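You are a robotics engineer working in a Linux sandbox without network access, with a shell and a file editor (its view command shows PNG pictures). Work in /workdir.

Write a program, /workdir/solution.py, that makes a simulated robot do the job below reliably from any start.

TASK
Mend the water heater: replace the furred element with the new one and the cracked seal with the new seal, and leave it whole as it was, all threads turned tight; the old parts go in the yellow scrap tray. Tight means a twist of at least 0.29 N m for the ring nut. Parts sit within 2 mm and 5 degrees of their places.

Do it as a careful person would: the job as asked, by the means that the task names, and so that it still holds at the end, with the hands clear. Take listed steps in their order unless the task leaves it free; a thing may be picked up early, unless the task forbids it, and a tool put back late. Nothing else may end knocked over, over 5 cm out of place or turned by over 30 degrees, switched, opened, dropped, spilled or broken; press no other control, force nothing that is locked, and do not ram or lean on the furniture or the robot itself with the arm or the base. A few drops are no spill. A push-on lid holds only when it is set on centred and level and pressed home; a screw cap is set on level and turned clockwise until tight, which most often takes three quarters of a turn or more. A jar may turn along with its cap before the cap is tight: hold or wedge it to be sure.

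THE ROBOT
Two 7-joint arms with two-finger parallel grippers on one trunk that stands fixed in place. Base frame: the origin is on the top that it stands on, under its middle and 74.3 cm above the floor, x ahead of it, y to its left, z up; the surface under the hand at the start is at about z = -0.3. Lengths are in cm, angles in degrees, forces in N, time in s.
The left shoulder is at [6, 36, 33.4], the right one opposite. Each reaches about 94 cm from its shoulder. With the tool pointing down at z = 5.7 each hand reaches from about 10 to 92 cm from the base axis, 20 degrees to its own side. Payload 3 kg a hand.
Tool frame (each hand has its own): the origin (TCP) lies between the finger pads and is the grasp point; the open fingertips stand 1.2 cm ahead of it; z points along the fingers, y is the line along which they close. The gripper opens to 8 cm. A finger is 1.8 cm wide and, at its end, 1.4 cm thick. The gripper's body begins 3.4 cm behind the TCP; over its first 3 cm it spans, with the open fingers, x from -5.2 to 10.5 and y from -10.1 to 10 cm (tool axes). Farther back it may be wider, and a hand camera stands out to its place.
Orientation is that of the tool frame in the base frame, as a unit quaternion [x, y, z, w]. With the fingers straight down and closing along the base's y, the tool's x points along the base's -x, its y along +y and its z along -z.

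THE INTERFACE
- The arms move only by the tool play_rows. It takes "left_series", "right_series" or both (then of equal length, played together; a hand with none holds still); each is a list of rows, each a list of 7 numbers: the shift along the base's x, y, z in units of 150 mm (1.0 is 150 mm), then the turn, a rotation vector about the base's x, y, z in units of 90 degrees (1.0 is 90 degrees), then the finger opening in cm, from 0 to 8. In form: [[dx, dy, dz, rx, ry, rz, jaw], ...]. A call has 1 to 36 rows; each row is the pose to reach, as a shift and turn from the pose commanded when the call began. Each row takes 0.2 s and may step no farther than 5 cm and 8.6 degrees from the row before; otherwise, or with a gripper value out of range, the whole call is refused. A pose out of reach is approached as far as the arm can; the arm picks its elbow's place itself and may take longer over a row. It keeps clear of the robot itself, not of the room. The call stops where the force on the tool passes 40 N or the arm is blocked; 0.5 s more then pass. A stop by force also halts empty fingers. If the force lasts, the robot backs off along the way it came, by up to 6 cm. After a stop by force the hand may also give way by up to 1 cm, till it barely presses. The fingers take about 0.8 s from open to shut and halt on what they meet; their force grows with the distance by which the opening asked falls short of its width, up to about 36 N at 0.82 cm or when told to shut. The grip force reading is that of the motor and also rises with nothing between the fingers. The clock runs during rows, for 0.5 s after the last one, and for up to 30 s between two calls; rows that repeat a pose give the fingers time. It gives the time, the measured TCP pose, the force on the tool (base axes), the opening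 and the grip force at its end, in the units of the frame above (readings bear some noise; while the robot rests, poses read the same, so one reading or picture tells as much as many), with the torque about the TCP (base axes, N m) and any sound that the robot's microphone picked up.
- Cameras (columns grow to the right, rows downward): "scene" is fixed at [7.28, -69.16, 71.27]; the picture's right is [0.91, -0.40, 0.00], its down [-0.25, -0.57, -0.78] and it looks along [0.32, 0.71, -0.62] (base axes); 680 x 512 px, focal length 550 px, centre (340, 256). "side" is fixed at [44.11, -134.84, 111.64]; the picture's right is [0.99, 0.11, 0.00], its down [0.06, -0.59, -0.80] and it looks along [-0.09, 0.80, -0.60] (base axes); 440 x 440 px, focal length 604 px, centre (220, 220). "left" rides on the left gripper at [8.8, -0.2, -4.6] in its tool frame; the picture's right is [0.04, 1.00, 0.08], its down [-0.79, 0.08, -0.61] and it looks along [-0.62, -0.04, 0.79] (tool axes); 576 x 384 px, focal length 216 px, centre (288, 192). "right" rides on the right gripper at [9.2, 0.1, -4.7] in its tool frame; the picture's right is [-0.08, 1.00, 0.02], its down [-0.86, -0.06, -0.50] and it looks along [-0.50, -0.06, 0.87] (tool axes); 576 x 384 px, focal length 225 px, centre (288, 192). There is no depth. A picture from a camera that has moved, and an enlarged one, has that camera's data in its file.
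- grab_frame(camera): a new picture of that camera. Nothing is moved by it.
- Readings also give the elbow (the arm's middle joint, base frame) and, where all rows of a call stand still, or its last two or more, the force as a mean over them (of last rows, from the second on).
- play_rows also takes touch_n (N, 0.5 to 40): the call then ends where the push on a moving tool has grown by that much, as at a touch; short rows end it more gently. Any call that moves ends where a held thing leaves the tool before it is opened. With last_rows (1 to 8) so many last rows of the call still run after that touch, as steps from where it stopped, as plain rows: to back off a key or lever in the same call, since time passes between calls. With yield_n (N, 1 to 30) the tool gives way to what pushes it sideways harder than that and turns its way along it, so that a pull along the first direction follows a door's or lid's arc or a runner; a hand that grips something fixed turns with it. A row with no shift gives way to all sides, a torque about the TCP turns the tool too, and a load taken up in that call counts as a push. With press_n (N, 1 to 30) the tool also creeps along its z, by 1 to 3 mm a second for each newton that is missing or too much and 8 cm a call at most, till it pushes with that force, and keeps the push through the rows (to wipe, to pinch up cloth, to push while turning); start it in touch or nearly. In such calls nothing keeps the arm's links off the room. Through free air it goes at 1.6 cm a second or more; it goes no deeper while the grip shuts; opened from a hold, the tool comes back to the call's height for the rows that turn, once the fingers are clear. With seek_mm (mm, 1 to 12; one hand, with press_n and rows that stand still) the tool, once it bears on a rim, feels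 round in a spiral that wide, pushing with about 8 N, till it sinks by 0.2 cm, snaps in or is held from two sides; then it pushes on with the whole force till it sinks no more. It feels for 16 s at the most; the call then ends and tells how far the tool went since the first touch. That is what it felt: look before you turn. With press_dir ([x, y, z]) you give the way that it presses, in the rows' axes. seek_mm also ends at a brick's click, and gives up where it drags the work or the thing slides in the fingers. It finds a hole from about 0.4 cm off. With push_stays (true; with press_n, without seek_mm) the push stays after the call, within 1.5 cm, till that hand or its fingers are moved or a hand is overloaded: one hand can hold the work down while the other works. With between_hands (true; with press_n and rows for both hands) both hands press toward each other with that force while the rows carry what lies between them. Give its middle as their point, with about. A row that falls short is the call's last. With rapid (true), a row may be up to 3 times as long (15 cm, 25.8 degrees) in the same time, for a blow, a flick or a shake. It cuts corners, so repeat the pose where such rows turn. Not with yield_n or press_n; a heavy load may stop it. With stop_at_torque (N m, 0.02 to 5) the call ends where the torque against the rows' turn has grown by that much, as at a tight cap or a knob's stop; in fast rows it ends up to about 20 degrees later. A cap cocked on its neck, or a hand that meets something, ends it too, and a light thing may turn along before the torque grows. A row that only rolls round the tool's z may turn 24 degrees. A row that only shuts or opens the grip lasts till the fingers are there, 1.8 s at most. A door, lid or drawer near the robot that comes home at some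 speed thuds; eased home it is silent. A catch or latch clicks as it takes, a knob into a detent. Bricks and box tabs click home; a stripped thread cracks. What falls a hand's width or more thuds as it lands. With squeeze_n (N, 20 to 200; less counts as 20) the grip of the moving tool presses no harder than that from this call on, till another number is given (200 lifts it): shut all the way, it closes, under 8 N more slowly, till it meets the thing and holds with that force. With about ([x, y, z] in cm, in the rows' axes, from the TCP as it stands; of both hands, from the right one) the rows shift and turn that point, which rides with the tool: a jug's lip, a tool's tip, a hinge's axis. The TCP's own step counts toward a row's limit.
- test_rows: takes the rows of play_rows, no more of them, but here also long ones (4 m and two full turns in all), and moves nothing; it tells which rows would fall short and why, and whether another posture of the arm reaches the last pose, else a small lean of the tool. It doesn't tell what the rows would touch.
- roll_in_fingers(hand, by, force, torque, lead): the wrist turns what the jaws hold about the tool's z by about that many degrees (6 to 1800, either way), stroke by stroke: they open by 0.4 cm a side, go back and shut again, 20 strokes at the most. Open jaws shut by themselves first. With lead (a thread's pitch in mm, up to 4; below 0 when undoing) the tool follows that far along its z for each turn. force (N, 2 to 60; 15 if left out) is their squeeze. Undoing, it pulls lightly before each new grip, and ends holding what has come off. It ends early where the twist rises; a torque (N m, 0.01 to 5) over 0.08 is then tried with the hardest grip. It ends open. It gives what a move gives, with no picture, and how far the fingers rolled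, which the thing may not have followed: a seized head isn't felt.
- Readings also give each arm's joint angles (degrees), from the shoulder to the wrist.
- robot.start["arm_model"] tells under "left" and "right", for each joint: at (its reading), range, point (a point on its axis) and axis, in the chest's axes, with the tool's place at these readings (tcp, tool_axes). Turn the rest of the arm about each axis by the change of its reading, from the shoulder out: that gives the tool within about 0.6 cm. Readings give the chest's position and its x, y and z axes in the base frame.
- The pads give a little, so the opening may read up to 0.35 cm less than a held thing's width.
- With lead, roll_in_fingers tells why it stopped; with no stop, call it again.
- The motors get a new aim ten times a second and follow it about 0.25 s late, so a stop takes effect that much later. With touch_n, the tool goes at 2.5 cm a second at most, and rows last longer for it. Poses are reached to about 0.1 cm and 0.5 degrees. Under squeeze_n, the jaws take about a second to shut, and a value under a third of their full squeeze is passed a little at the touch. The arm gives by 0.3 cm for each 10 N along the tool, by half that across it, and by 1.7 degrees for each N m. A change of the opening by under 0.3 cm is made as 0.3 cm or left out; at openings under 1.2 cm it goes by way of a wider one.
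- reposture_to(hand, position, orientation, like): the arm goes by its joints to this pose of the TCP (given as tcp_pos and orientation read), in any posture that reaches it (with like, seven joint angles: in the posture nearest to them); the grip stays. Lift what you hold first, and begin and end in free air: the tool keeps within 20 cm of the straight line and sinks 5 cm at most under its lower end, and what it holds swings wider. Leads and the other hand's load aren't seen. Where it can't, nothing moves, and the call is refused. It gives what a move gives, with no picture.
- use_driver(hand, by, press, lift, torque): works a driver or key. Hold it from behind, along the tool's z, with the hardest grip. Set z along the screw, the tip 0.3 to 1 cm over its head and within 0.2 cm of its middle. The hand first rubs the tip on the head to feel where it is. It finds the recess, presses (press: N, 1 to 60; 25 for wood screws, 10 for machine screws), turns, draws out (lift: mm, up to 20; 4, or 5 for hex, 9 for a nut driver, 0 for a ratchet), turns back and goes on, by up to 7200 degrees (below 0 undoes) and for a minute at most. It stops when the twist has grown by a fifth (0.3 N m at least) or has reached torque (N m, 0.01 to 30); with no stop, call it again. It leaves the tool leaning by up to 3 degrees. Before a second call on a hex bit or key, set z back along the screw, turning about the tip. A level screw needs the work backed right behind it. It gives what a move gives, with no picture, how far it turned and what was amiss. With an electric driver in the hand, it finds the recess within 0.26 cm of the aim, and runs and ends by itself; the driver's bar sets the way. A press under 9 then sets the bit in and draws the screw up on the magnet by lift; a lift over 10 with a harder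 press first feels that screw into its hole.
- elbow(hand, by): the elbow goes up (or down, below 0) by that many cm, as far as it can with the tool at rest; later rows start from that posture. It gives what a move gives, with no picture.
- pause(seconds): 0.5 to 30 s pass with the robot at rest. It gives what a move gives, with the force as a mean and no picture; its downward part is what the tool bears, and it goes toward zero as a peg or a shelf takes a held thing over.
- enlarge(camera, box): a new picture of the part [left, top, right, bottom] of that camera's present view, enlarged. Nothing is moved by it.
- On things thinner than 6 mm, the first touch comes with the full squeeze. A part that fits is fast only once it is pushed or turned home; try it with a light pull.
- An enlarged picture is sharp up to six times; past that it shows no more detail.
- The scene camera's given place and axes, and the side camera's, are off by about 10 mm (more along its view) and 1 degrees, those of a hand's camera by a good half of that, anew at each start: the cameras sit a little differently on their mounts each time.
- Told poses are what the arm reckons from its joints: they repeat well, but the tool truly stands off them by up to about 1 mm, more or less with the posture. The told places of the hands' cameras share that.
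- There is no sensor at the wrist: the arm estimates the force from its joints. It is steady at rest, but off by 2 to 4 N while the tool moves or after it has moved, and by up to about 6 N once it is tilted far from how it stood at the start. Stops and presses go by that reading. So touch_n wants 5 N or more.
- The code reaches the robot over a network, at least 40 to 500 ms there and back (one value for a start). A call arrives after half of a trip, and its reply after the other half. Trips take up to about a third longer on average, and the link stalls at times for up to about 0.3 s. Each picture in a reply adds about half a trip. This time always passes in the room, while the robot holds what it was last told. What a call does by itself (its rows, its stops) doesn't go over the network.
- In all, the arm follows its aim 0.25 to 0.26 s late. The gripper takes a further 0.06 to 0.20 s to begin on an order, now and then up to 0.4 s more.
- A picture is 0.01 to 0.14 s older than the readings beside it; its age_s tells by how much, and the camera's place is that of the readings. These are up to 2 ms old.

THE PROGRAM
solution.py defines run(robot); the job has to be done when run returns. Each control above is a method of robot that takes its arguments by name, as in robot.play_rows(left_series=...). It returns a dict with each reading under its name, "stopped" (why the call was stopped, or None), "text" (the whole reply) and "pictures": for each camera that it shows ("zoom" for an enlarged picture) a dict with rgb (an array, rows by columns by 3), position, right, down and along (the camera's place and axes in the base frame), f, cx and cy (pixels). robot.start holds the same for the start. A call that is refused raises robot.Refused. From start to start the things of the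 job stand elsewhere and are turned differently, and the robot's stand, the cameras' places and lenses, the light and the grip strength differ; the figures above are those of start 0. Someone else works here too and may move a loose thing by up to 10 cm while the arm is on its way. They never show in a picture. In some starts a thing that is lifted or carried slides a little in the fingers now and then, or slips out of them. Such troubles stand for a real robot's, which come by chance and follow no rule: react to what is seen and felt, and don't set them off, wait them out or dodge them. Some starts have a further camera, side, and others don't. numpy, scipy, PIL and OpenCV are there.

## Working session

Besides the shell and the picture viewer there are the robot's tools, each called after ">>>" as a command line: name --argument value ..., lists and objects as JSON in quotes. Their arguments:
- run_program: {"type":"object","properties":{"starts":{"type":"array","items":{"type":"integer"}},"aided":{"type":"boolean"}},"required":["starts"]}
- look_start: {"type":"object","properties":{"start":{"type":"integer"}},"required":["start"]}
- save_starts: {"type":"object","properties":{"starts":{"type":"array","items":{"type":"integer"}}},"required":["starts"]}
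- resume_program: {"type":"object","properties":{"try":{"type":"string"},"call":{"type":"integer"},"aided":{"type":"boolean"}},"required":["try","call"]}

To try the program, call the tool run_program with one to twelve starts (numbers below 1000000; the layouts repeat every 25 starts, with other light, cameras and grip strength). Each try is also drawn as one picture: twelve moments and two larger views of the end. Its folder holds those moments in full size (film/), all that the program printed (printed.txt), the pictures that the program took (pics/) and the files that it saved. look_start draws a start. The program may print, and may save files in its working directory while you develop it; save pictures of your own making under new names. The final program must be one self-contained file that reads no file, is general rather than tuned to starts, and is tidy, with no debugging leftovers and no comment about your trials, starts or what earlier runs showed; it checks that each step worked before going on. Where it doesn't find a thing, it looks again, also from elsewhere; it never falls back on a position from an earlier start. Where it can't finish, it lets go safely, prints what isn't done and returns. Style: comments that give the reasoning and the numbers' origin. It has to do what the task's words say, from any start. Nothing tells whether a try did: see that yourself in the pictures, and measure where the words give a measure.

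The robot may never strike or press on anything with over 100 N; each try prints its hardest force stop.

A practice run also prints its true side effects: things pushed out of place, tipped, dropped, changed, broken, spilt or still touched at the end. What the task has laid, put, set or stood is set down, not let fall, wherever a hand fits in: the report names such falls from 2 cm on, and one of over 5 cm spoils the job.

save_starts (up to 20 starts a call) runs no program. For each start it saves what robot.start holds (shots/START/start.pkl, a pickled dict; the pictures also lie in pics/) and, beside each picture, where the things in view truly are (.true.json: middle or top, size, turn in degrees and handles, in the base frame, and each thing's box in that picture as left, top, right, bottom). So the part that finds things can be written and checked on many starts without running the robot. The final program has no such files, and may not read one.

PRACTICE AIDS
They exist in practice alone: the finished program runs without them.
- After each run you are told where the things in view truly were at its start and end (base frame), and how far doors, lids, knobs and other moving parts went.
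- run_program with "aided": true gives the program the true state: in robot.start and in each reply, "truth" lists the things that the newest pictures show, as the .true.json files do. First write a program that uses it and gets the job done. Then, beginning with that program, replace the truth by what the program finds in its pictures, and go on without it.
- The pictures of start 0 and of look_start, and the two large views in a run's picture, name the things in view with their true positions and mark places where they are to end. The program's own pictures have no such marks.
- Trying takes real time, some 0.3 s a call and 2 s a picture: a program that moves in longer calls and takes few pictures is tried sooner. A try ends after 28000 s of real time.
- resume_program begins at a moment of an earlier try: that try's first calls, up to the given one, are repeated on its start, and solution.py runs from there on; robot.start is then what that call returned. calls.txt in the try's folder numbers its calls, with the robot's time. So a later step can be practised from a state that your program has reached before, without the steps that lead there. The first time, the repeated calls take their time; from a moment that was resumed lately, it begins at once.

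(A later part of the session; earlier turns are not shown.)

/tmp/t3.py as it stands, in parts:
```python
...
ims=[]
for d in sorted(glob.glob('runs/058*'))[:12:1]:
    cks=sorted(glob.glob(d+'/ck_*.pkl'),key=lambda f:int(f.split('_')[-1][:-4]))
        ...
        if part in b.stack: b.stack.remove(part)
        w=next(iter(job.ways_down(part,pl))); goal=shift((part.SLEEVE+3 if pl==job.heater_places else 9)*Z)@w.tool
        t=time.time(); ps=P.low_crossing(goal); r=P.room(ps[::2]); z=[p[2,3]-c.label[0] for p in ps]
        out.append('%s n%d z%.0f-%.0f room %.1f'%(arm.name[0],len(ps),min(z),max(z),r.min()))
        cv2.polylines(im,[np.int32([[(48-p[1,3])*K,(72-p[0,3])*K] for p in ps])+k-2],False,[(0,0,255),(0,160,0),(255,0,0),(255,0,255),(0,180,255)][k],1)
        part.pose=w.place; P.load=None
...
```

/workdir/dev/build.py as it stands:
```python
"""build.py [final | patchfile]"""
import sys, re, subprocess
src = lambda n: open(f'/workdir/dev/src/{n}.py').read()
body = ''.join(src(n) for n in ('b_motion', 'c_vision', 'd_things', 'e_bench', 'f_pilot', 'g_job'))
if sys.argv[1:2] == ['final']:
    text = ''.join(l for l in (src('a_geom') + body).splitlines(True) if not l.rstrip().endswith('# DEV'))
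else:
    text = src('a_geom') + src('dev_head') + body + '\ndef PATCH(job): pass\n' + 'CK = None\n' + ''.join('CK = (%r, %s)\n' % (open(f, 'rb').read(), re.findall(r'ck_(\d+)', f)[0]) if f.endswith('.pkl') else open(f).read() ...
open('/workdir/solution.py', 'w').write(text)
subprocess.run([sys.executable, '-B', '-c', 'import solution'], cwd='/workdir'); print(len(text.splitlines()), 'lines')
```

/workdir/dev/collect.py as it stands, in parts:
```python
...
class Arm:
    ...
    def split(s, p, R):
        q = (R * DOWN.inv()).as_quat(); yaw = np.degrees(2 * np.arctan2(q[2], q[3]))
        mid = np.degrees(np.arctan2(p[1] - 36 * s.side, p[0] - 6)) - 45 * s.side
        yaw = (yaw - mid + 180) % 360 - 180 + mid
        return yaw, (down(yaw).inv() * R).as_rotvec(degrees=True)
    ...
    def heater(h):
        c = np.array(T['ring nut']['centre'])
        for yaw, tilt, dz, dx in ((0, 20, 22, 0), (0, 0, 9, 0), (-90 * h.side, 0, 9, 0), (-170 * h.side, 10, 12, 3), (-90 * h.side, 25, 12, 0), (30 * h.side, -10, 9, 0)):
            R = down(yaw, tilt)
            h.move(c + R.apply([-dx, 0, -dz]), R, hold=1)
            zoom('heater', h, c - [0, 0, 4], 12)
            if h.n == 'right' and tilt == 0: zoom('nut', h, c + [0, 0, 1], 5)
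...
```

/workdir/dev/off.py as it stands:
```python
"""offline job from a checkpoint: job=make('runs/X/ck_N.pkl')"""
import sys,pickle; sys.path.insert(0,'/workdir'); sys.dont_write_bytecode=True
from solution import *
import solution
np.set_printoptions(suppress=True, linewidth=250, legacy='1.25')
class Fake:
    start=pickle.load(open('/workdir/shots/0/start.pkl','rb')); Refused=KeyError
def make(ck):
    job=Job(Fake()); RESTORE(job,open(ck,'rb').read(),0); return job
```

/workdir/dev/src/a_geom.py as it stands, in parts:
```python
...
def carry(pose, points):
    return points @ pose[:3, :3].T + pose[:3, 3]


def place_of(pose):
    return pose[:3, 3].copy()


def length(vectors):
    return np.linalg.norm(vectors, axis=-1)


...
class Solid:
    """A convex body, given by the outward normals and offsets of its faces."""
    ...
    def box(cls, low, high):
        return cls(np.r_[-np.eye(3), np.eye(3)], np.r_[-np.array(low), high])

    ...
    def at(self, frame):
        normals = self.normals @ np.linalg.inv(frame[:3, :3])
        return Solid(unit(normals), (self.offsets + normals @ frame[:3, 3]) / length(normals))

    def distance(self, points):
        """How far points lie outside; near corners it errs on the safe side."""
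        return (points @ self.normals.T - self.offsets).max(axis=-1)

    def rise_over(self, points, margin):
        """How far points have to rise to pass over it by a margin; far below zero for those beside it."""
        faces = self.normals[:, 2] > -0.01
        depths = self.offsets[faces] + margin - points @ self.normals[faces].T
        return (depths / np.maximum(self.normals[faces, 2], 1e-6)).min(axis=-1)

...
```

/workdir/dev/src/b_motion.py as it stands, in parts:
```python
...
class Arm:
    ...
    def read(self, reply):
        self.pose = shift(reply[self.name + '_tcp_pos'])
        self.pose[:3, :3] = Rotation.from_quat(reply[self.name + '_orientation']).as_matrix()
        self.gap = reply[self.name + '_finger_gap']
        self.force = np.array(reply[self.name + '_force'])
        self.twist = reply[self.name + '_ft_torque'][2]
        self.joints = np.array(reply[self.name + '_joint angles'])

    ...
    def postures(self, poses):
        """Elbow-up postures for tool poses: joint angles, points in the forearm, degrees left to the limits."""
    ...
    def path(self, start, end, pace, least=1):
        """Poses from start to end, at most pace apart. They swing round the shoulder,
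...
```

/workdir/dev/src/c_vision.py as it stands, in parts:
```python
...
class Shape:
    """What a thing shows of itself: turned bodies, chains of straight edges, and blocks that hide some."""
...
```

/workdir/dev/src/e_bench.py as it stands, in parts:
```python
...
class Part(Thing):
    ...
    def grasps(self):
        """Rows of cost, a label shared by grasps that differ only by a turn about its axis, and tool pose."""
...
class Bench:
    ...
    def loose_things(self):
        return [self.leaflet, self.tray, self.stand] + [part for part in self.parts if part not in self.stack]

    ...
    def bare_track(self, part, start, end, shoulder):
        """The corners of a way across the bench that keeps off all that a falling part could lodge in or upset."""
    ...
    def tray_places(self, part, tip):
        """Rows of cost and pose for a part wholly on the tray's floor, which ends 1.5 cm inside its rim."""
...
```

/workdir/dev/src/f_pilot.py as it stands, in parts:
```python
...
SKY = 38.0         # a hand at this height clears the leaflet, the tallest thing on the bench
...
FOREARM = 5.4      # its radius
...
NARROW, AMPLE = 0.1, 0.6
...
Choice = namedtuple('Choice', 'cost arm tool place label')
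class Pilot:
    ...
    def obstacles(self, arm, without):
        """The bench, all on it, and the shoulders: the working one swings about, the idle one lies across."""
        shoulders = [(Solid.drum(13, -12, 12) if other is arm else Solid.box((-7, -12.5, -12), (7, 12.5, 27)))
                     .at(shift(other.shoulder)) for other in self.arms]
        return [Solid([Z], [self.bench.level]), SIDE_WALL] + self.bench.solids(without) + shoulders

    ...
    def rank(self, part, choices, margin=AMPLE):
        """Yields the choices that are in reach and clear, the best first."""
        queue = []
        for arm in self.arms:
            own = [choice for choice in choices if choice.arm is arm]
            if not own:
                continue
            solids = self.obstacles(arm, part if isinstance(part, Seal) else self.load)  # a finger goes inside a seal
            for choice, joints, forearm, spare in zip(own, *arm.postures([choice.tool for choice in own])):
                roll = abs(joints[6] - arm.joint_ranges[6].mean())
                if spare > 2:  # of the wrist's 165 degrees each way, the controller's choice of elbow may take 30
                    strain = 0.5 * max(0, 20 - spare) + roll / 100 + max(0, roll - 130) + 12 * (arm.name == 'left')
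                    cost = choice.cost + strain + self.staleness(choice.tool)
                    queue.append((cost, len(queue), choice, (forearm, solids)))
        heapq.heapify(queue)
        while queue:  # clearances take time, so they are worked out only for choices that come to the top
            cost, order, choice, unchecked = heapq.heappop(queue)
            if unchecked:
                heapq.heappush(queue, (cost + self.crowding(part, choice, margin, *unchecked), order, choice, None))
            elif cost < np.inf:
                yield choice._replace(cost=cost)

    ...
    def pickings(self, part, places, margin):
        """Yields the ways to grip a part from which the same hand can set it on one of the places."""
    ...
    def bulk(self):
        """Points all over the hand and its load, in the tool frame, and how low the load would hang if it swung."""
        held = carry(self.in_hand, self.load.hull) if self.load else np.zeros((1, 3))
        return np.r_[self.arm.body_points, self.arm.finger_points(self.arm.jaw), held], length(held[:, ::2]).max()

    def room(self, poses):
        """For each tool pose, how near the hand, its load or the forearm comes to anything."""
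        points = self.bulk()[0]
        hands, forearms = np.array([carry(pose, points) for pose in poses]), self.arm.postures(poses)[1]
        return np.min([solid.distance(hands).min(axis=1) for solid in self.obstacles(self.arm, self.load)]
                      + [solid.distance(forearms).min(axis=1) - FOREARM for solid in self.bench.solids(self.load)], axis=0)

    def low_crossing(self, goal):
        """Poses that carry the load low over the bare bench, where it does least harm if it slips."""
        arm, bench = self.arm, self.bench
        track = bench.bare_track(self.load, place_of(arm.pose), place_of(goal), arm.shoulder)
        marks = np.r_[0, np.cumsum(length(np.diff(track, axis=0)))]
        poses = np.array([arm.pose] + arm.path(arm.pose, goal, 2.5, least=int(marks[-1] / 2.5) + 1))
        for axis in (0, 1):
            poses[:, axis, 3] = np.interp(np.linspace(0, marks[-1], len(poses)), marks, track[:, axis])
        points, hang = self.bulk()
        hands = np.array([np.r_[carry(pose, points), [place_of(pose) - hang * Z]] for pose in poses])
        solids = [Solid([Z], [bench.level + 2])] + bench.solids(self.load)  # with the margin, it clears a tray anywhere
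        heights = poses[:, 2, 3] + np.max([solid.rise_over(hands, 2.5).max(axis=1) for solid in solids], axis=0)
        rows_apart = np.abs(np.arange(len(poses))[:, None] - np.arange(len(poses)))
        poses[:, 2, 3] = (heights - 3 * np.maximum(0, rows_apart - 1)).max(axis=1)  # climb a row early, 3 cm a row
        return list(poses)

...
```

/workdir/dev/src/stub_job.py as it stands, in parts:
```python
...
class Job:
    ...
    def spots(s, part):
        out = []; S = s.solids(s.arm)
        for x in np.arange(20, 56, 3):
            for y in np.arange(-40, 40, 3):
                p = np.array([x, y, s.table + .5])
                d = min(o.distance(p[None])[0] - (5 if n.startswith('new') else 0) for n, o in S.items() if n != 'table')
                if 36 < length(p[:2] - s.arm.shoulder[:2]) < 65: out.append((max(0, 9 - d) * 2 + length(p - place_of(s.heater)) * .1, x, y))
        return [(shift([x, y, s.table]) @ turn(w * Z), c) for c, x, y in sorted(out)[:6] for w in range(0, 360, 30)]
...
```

```bash
cd /workdir; sed -i 's/w=next(iter(job.ways_down(part,pl)));/w=next(iter(job.ways_down(part,pl)),None) or next(iter(job.ways_down(part,job.bench_places)));/; s/(arm.name\[0\],len(ps)/(arm.name[0]+"%.0f"%c.cost,len(ps)/' /tmp/t3.py; rm -f /tmp/m.png; python3 /tmp/t3.py 2>&1 | tail -14; grep " go " runs/061_start126/log.txt runs/058_start130/log.txt | grep -v None | cut -c1-150
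```

```text
126 ['r0 n20 z6-20 room 2.5', 'r0 n12 z5-15 room 2.5', 'r2 n13 z9-16 room 2.5', 'l14 n19 z6-16 room 2.5', 'l15 n18 z4-15 room 2.4'] 0.1s
128 ['r5 n13 z5-18 room 2.5', 'r4 n16 z5-14 room 2.5', 'r5 n14 z8-15 room 2.5', 'r4 n23 z5-15 room 2.5', 'l12 n15 z4-14 room 2.5'] 0.1s
130 ['r0 n10 z5-20 room 3.7', 'r0 n13 z4-15 room 2.5', 'r2 n17 z5-16 room 2.5', 'r8 n11 z6-16 room 2.5', 'l12 n16 z4-15 room 2.5'] 0.1s
131 ['r1 n14 z5-19 room 3.7', 'r0 n13 z4-14 room 0.2', 'r2 n15 z7-15 room 2.5', 'r7 n17 z5-15 room 2.5', 'r14 n9 z4-4 room 2.8'] 0.1s
132 ['r2 n23 z5-19 room 2.5', 'r1 n16 z4-14 room 2.5', 'r3 n10 z6-15 room 2.5', 'l15 n11 z8-15 room 2.0', 'r0 n11 z6-15 room 2.5'] 0.1s
133 ['r1 n13 z6-19 room 2.5', 'r0 n10 z5-15 room 2.5', 'r2 n20 z8-16 room 2.5', 'l14 n11 z10-16 room 2.5', 'r6 n10 z5-15 room 2.5'] 0.1s
134 ['r3 n11 z10-20 room 2.5', 'r3 n17 z4-15 room -0.1', 'r4 n14 z5-16 room 2.0', 'none', 'r5 n43 z11637183-11637270 room -9.1'] 0.2s
135 ['r0 n13 z6-19 room 2.5', 'r0 n12 z4-15 room 2.5', 'r2 n12 z8-16 room 2.5', 'r4 n10 z10-16 room 2.5', 'r0 n36 z4-15 room 1.7'] 0.2s
138 ['r1 n29 z5-20 room 2.5', 'r0 n13 z4-15 room 1.0', 'r2 n15 z5-16 room 2.5', 'r3 n10 z5-16 room 2.5', 'l20 n16 z4-15 room 2.5'] 0.1s
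143 ['r0 n11 z5-19 room 3.5', 'r0 n13 z5-15 room 2.5', 'r2 n12 z6-15 room 2.5', 'l15 n16 z5-15 room 2.5', 'r9 n25 z15-15 room 2.5'] 0.1s
144 ['r6 n13 z9-20 room 3.4', 'r5 n15 z5-15 room 1.4', 'none', 'none', 'l19 n26 z4-15 room -0.5'] 0.1s
146 ['r0 n29 z6-20 room 2.5', 'r0 n19 z4-15 room 1.8', 'r2 n15 z7-16 room 2.3', 'r2 n10 z6-16 room 2.5', 'r2 n7 z15-15 room 2.5'] 0.1s
runs/061_start126/log.txt:[88 24]   go right [36.2  6.6 14.3] [147.0, array([0., 0., 0.])] cost 0.4 (0, 0)
runs/061_start126/log.txt:[212 28]   go right [36.2  6.6 15.5] [101.0, array([ 0., -0.,  0.])] cost 0.1 (0, 0)
runs/061_start126/log.txt:[258 34]   go right [34.1  5.6 13.7] [117.0, array([-0., -0., -0.])] cost 2.1 (2, 0)
runs/061_start126/log.txt:[304 42]   go right [14.7 -8.7  1.5] [30.0, array([-0., -2., -0.])] cost 19.1 (3, 0)
runs/061_start126/log.txt:[393 46]   go left [ 19.9 -21.5  10.8] [-135.0, array([  0., -10.,   0.])] cost 14.7 (0, -10)
runs/061_start126/log.txt:[451 47]   go right [21.6  4.5  3.3] [150.0, array([0., 1., 0.])] cost 0.2 (0, 0)
runs/058_start130/log.txt:[73 18]   go right [36.1 -3.3 13.9] [144.0, array([-0., -0.,  0.])] cost 0.5 (0, 0)
runs/058_start130/log.txt:[207 21]   go right [36.1 -3.3 15.2] [98.0, array([-0., -0., -0.])] cost 0.1 (0, 0)
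runs/058_start130/log.txt:[249 30]   go right [33.8 -3.6 13.4] [99.0, array([ 0., -0.,  0.])] cost 2.0 (2, 0)
runs/058_start130/log.txt:[329 41]   go left [ 26.4 -18.3   1.2] [-105.0, array([-3.,  2.,  0.])] cost 6.9 (3, 0)
runs/058_start130/log.txt:[376 56]   go left [ 33.7 -24.1   1.4] [-135.0, array([-0.,  1., -0.])] cost 2.4 (2, 0)
runs/058_start130/log.txt:[409 57]   go left [ 25.9 -32.5  10.6] [-120.0, array([-0., -0., -0.])] cost 0.1 (0, 0)
runs/058_start130/log.txt:[452 58]   go left [21.2  2.7  3.1] [-175.0, array([-1., 10.,  0.])] cost 2.7 (0, 10)
```

View /tmp/m.png

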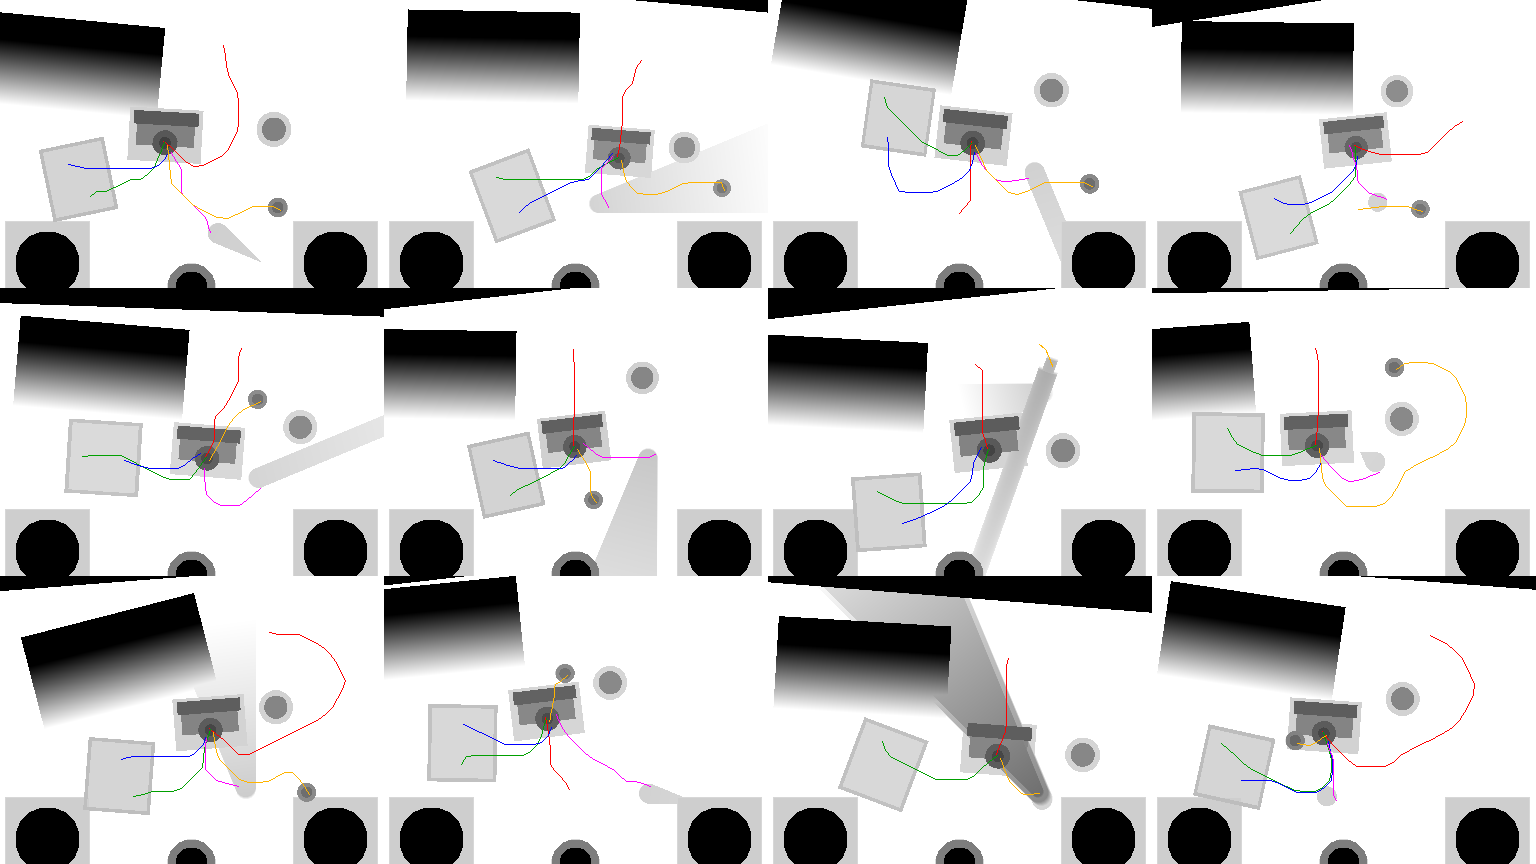

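```bash
cd /workdir; cat > /tmp/e.py <<'E'
import sys; sys.path.insert(0,'dev'); from ed import sub
sub('a_geom','''by a margin; far below zero for those beside it."""
        faces = self.normals[:, 2] > -0.01
        depths = self.offsets[faces] + margin - points @ self.normals[faces].T
        return (depths / np.maximum(self.normals[faces, 2], 1e-6)).min(axis=-1)
''','''by a margin; minus infinity for those beside it."""
        rates = np.where(np.abs(self.normals[:, 2]) < 1e-6, 1e-6, self.normals[:, 2])
        crossings = (self.offsets + margin - points @ self.normals.T) / rates
        leaves = crossings[..., rates > 0].min(axis=-1)
        return np.where(crossings[..., rates < 0].max(axis=-1, initial=-1e3) < leaves, leaves, -np.inf)
''')
sub('e_bench','''        risk += 5 * np.maximum(0, 28 - length((spots - shoulder)[:, :2]))
''','''        risk += 5 * np.maximum(0, 28 - length((spots - shoulder)[:, :2]))  # where the arm would fold up
        risk += 0.5 * np.maximum(0, np.abs(spots[:, 1]) - 28)              # toward the bench's ends
        risk += 300 * (HEATER_NOOK.at(self.heater.frame).distance(spots + Z) < 0)
''')
sub('d_things','''
STAND = Shape(''','''HEATER_NOOK = Solid.box((2, -10, 0), (10, 10, 13.1))  # what falls between the pipes and the casing is past reach

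STAND = Shape(''')
sub('f_pilot','''        for across in self.crossings(goal):
''','''        wanted = min(2, self.room([goal])[0] - 0.2)
        for across in self.crossings(goal):
''')
sub('f_pilot','''np.maximum(0, 2 - self.room(across[::2]))''','''np.maximum(0, wanted - self.room(across[::2]))''')
sub('f_pilot','''min(2, self.room([goal])[0] - 0.2)''','''np.clip(self.room([goal])[0] - 0.2, 0, 2)  # no way can be roomier than its end''')
E
python3 /tmp/e.py; python3 dev/build.py; sed -i "s/for d in sorted(glob.glob('runs\/058\*'))\[:12:1\]/for d in sorted(glob.glob('runs\/06[16]*'))[2:]/" /tmp/t3.py; rm -f /tmp/m.png; python3 /tmp/t3.py 2>&1 | tail -14
```

```text
1747 lines
131 ['r1 n14 z5-19 room 3.7', 'r0 n13 z5-14 room -0.2', 'r2 n15 z6-15 room 2.5', 'r11 n9 z5-15 room 2.5', 'r14 n9 z4-4 room 2.8'] 0.1s
134 ['r3 n20 z6-20 room 2.5', 'r3 n15 z5-15 room 1.8', 'r4 n14 z6-16 room 2.5', 'r2 n19 z6-24 room 2.5', 'r5 n43 z11514582-11514669 room -9.0'] 0.2s
138 ['r1 n25 z5-20 room 2.5', 'r0 n13 z4-15 room 1.0', 'r2 n15 z5-16 room 2.5', 'l16 n10 z5-16 room 2.5', 'l20 n16 z4-15 room 2.5'] 0.1s
143 ['r0 n37 z5-19 room 3.0', 'r0 n13 z5-15 room 2.5', 'r2 n13 z6-16 room 2.5', 'l17 n16 z5-16 room 2.5', 'r10 n44 z1702679-1702778 room 0.6'] 0.2s
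144 ['r6 n16 z5-20 room 2.5', 'r5 n16 z4-15 room 2.0', 'none', 'none', 'r7 n43 z12594294-12594384 room -10.0'] 0.2s
146 ['r0 n30 z5-20 room 2.5', 'r0 n19 z4-15 room 2.1', 'r2 n15 z7-16 room 1.5', 'r2 n10 z6-16 room 2.5', 'r2 n7 z15-15 room 2.5'] 0.0s
150 ['r0 n18 z5-19 room 2.5', 'r0 n11 z5-15 room 2.5', 'r2 n13 z9-15 room 2.5', 'l15 n17 z6-15 room 2.4', 'r10 n12 z4-15 room 2.5'] 0.1s
152 ['r0 n17 z5-19 room 2.5', 'r0 n9 z5-14 room 2.5', 'r2 n20 z5-15 room 2.5', 'r2 n9 z9-15 room 2.5', 'r3 n11 z4-14 room 0.8'] 0.1s
154 ['r0 n23 z5-20 room 2.5', 'r0 n10 z5-15 room 2.5', 'r2 n12 z11-16 room 2.5', 'r2 n9 z6-16 room 2.5', 'r10 n23 z49-83 room -3.2'] 0.1s
161 ['r1 n14 z5-18 room 2.5', 'r0 n14 z4-14 room 2.5', 'r2 n14 z6-14 room 2.5', 'r4 n8 z7-14 room 3.0', 'l12 n17 z4-14 room 2.5'] 0.1s
162 ['r1 n15 z5-18 room 2.5', 'r0 n11 z5-15 room 2.5', 'r2 n18 z5-15 room 2.5', 'r10 n15 z5-15 room 2.5', 'r9 n9 z4-15 room 2.5'] 0.1s
164 ['r1 n24 z6-20 room 2.5', 'r0 n19 z4-15 room 1.4', 'r3 n12 z6-16 room 2.5', 'r8 n13 z8-16 room 2.5', 'r6 n22 z4-15 room 2.5'] 0.1s
```

View /tmp/m.png

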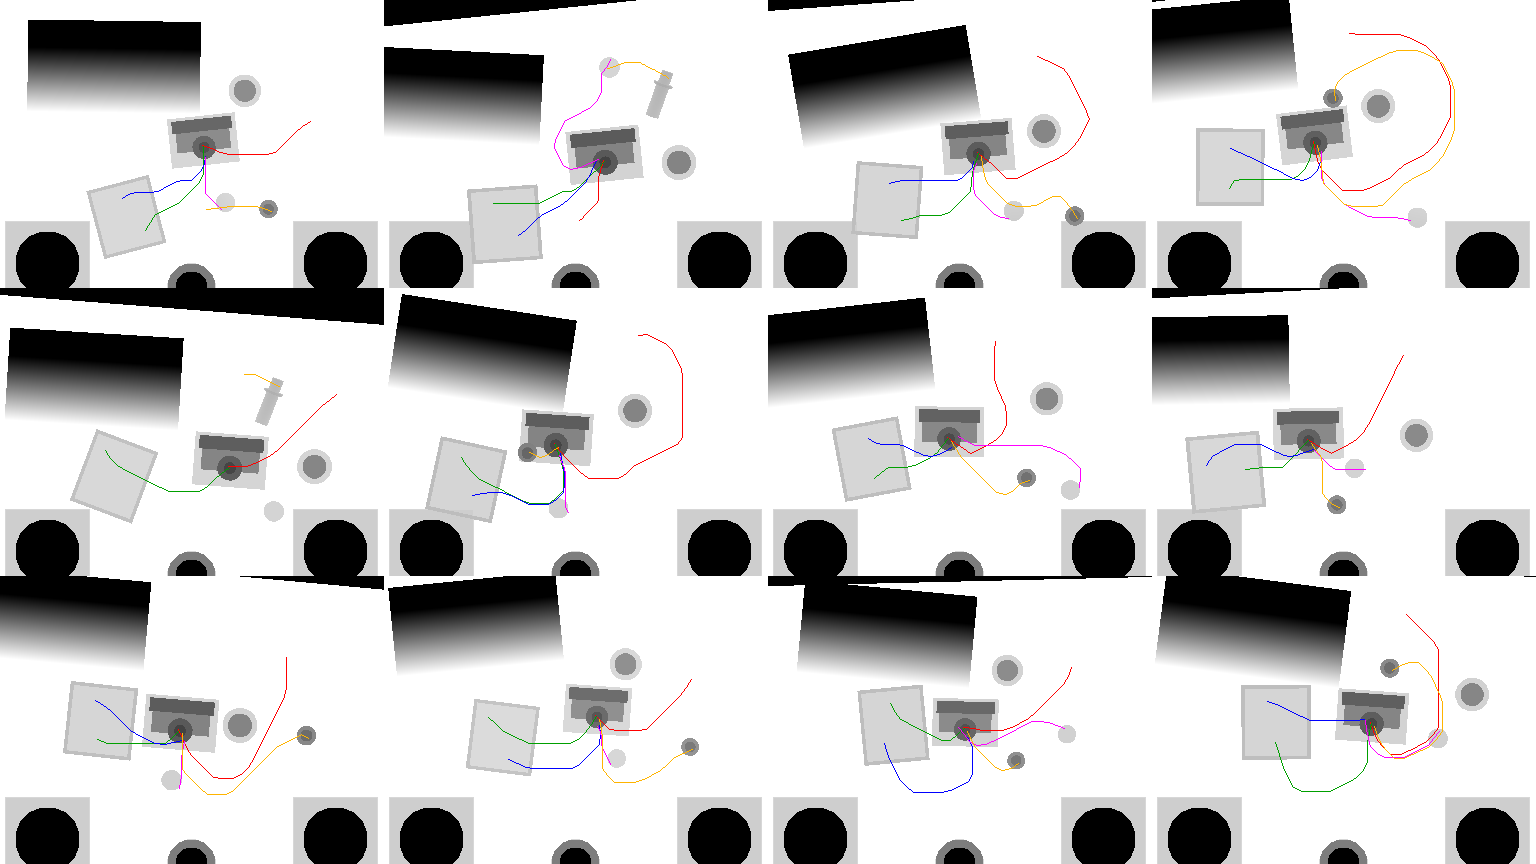

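```bash
cd /workdir; cat > /tmp/e.py <<'E'
import sys; sys.path.insert(0,'dev'); from ed import sub
s=open('dev/src/f_pilot.py').read(); i=s.index('    def low_crossing(self, goal):'); j=s.index('        points, hang = self.bulk()\n        hang = max(')
s=s[:i]+'''    def low_crossings(self, goal):
        """Yields the poses of ways that carry the load low over the bare bench, where it does least harm
        if it slips. The hand turns all along the way, or else only in its second or its first half."""
        arm, bench = self.arm, self.bench
        points, hang = self.bulk()
        solids = [Solid([Z], [bench.level + 2])] + bench.solids(self.load)  # with the margin, it clears a tray anywhere
        track = bench.bare_track(self.load, place_of(arm.pose), place_of(goal), arm.shoulder)
        marks = np.r_[0, np.cumsum(length(np.diff(track, axis=0)))]
        turning = [arm.pose] + arm.path(arm.pose, goal, 2.5, least=int(marks[-1] / 2.5) + 1)
        for poses in map(np.array, (turning, [arm.pose] * len(turning) + turning, turning + [goal] * len(turning))):
            for axis in (0, 1):
                poses[:, axis, 3] = np.interp(np.linspace(0, marks[-1], len(poses)), marks, track[:, axis])
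            hands = np.array([np.r_[carry(pose, points), [place_of(pose) - hang * Z]] for pose in poses])
            heights = poses[:, 2, 3] + np.max([solid.rise_over(hands, 2.5).max(axis=1) for solid in solids], axis=0)
            rows_apart = np.abs(np.arange(len(poses))[:, None] - np.arange(len(poses)))
            poses[:, 2, 3] = (heights - 3 * np.maximum(0, rows_apart - 1)).max(axis=1)  # a row early, 3 cm a row
            if heights.max() < SKY:
                yield list(poses)

    def high_crossings(self, goal):
        """Yields the poses of level ways from over the tool's place to over a goal, the lowest first."""
        arm, bench = self.arm, self.bench
'''+s[j:]
open('dev/src/f_pilot.py','w').write(s)
sub('f_pilot','''        for across in self.crossings(goal):
''','''        keep_low = self.load and all(thing.found for thing in self.bench.loose_things())
        for across in itertools.chain(self.low_crossings(goal) if keep_low else (), self.high_crossings(goal)):
''')
sub('f_pilot',"12 * (arm.name == 'left')","15 * (arm.name == 'left')")
E
python3 /tmp/e.py; python3 dev/build.py; python3 - <<'E'
s=open('/tmp/t3.py').read()
i=s.index("        t=time.time(); ps="); j=s.index("        cv2.polylines")
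s=s[:i]+'''        t=time.time(); L=list(P.low_crossings(goal)); want=np.clip(P.room([goal])[0]-0.2,0,2); rs=[P.room(ps[::2]).min() for ps in L]
        msg=arm.name[0]+'%.0f'%c.cost
        if not L or rs[0]<want:
            msg+=' want %.1f %s'%(want,np.round(rs,1))
            if L:
                ps=L[0]; hands=np.array([carry(p,P.bulk()[0]) for p in ps]); F=arm.postures(ps)[1]
                a=np.array([s.distance(hands).min() for s in P.obstacles(arm,part)]); f=np.array([s.distance(F).min()-FOREARM for s in b.solids(part)]); msg+=' hand %.1f(%d/%d) fore %.1f(%d)'%(a.min(),a.argmin(),len(a),f.min(),f.argmin())
        out.append(msg); ps=L[0] if L else [goal]
'''+s[j:]
open('/tmp/t3.py','w').write(s)
E
python3 /tmp/t3.py 2>&1 | tail -14; cat > /tmp/t4.py <<'E'
import sys,time,glob; sys.path.insert(0,'dev')
from off import *
d='runs/061_start144'; cks=sorted(glob.glob(d+'/ck_*.pkl'),key=lambda f:int(f.split('_')[-1][:-4]))
job=make(cks[2]); b=job.bench; P=job.pilot; part=b.old_seal; print([p.name for p in b.stack], place_of(b.old_element.pose))
r=list(itertools.islice(P.rank(part,[Choice(c,a,t,part.pose,l) for c,l,t in part.grasps() for a in P.arms]),5)); print([(round(c.cost),c.arm.name,np.round(c.label,1)) for c in r])
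r=list(itertools.islice(P.pickings(part,job.tray_places(part),AMPLE),5)); print([(round(c.cost),c.arm.name,np.round(c.label,1)) for c in r])
E
python3 /tmp/t4.py
```

```text
1747 lines
131 ['r1', 'r0 want 0.0 [-0.2  0.3  0.3] hand 2.5(27/30) fore -0.2(1)', 'r2', 'r11', 'r14'] 0.2s
134 ['r3', 'r3 want 2.0 [1.8 1.1 2.5] hand 1.7(29/30) fore 7.3(1)', 'r4', 'r2', 'r5 want 2.0 []'] 0.6s
138 ['r1', 'r0 want 2.0 [1.  1.3 1.3] hand 2.5(18/30) fore 1.0(1)', 'r2', 'l19', 'l23'] 0.3s
143 ['r0', 'r0', 'r2', 'l20', 'r10 want 2.0 []'] 0.5s
144 ['r6', 'r5 want 2.0 [2.  2.5 0.5] hand 2.0(29/30) fore 4.8(1)', 'none', 'none', 'r7 want 2.0 []'] 0.5s
146 ['r0', 'r0', 'r2', 'r2', 'r2'] 0.1s
150 ['r0', 'r0', 'r2', 'l18', 'r10'] 0.2s
152 ['r0', 'r0', 'r2', 'r2', 'r3 want 2.0 [0.8 0.8 0.8] hand 2.5(22/30) fore 0.8(1)'] 0.2s
154 ['r0', 'r0', 'r2', 'r2', 'r10 want 2.0 [0.6] hand 1.6(29/30) fore 0.6(1)'] 0.5s
161 ['r1', 'r0', 'r2', 'r4', 'r13'] 0.3s
162 ['r1', 'r0', 'r2', 'r10', 'r9'] 0.2s
164 ['r1', 'r0 want 2.0 [1.4 1.2 1.2] hand 2.5(27/30) fore 1.3(1)', 'r3', 'r8', 'r6'] 0.5s
['cracked seal'] [31.15059968 21.28820611 -0.21971903]
[(17, 'left', array([ 1.7, -2.3,  0. ])), (17, 'left', array([ 1.7, -2.3,  0. ])), (17, 'left', array([ 1.7, -2.3,  0. ])), (17, 'left', array([ 1.7, -2.3,  0. ])), (17, 'left', array([ 1.7, -2.3,  0. ]))]
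[]
```

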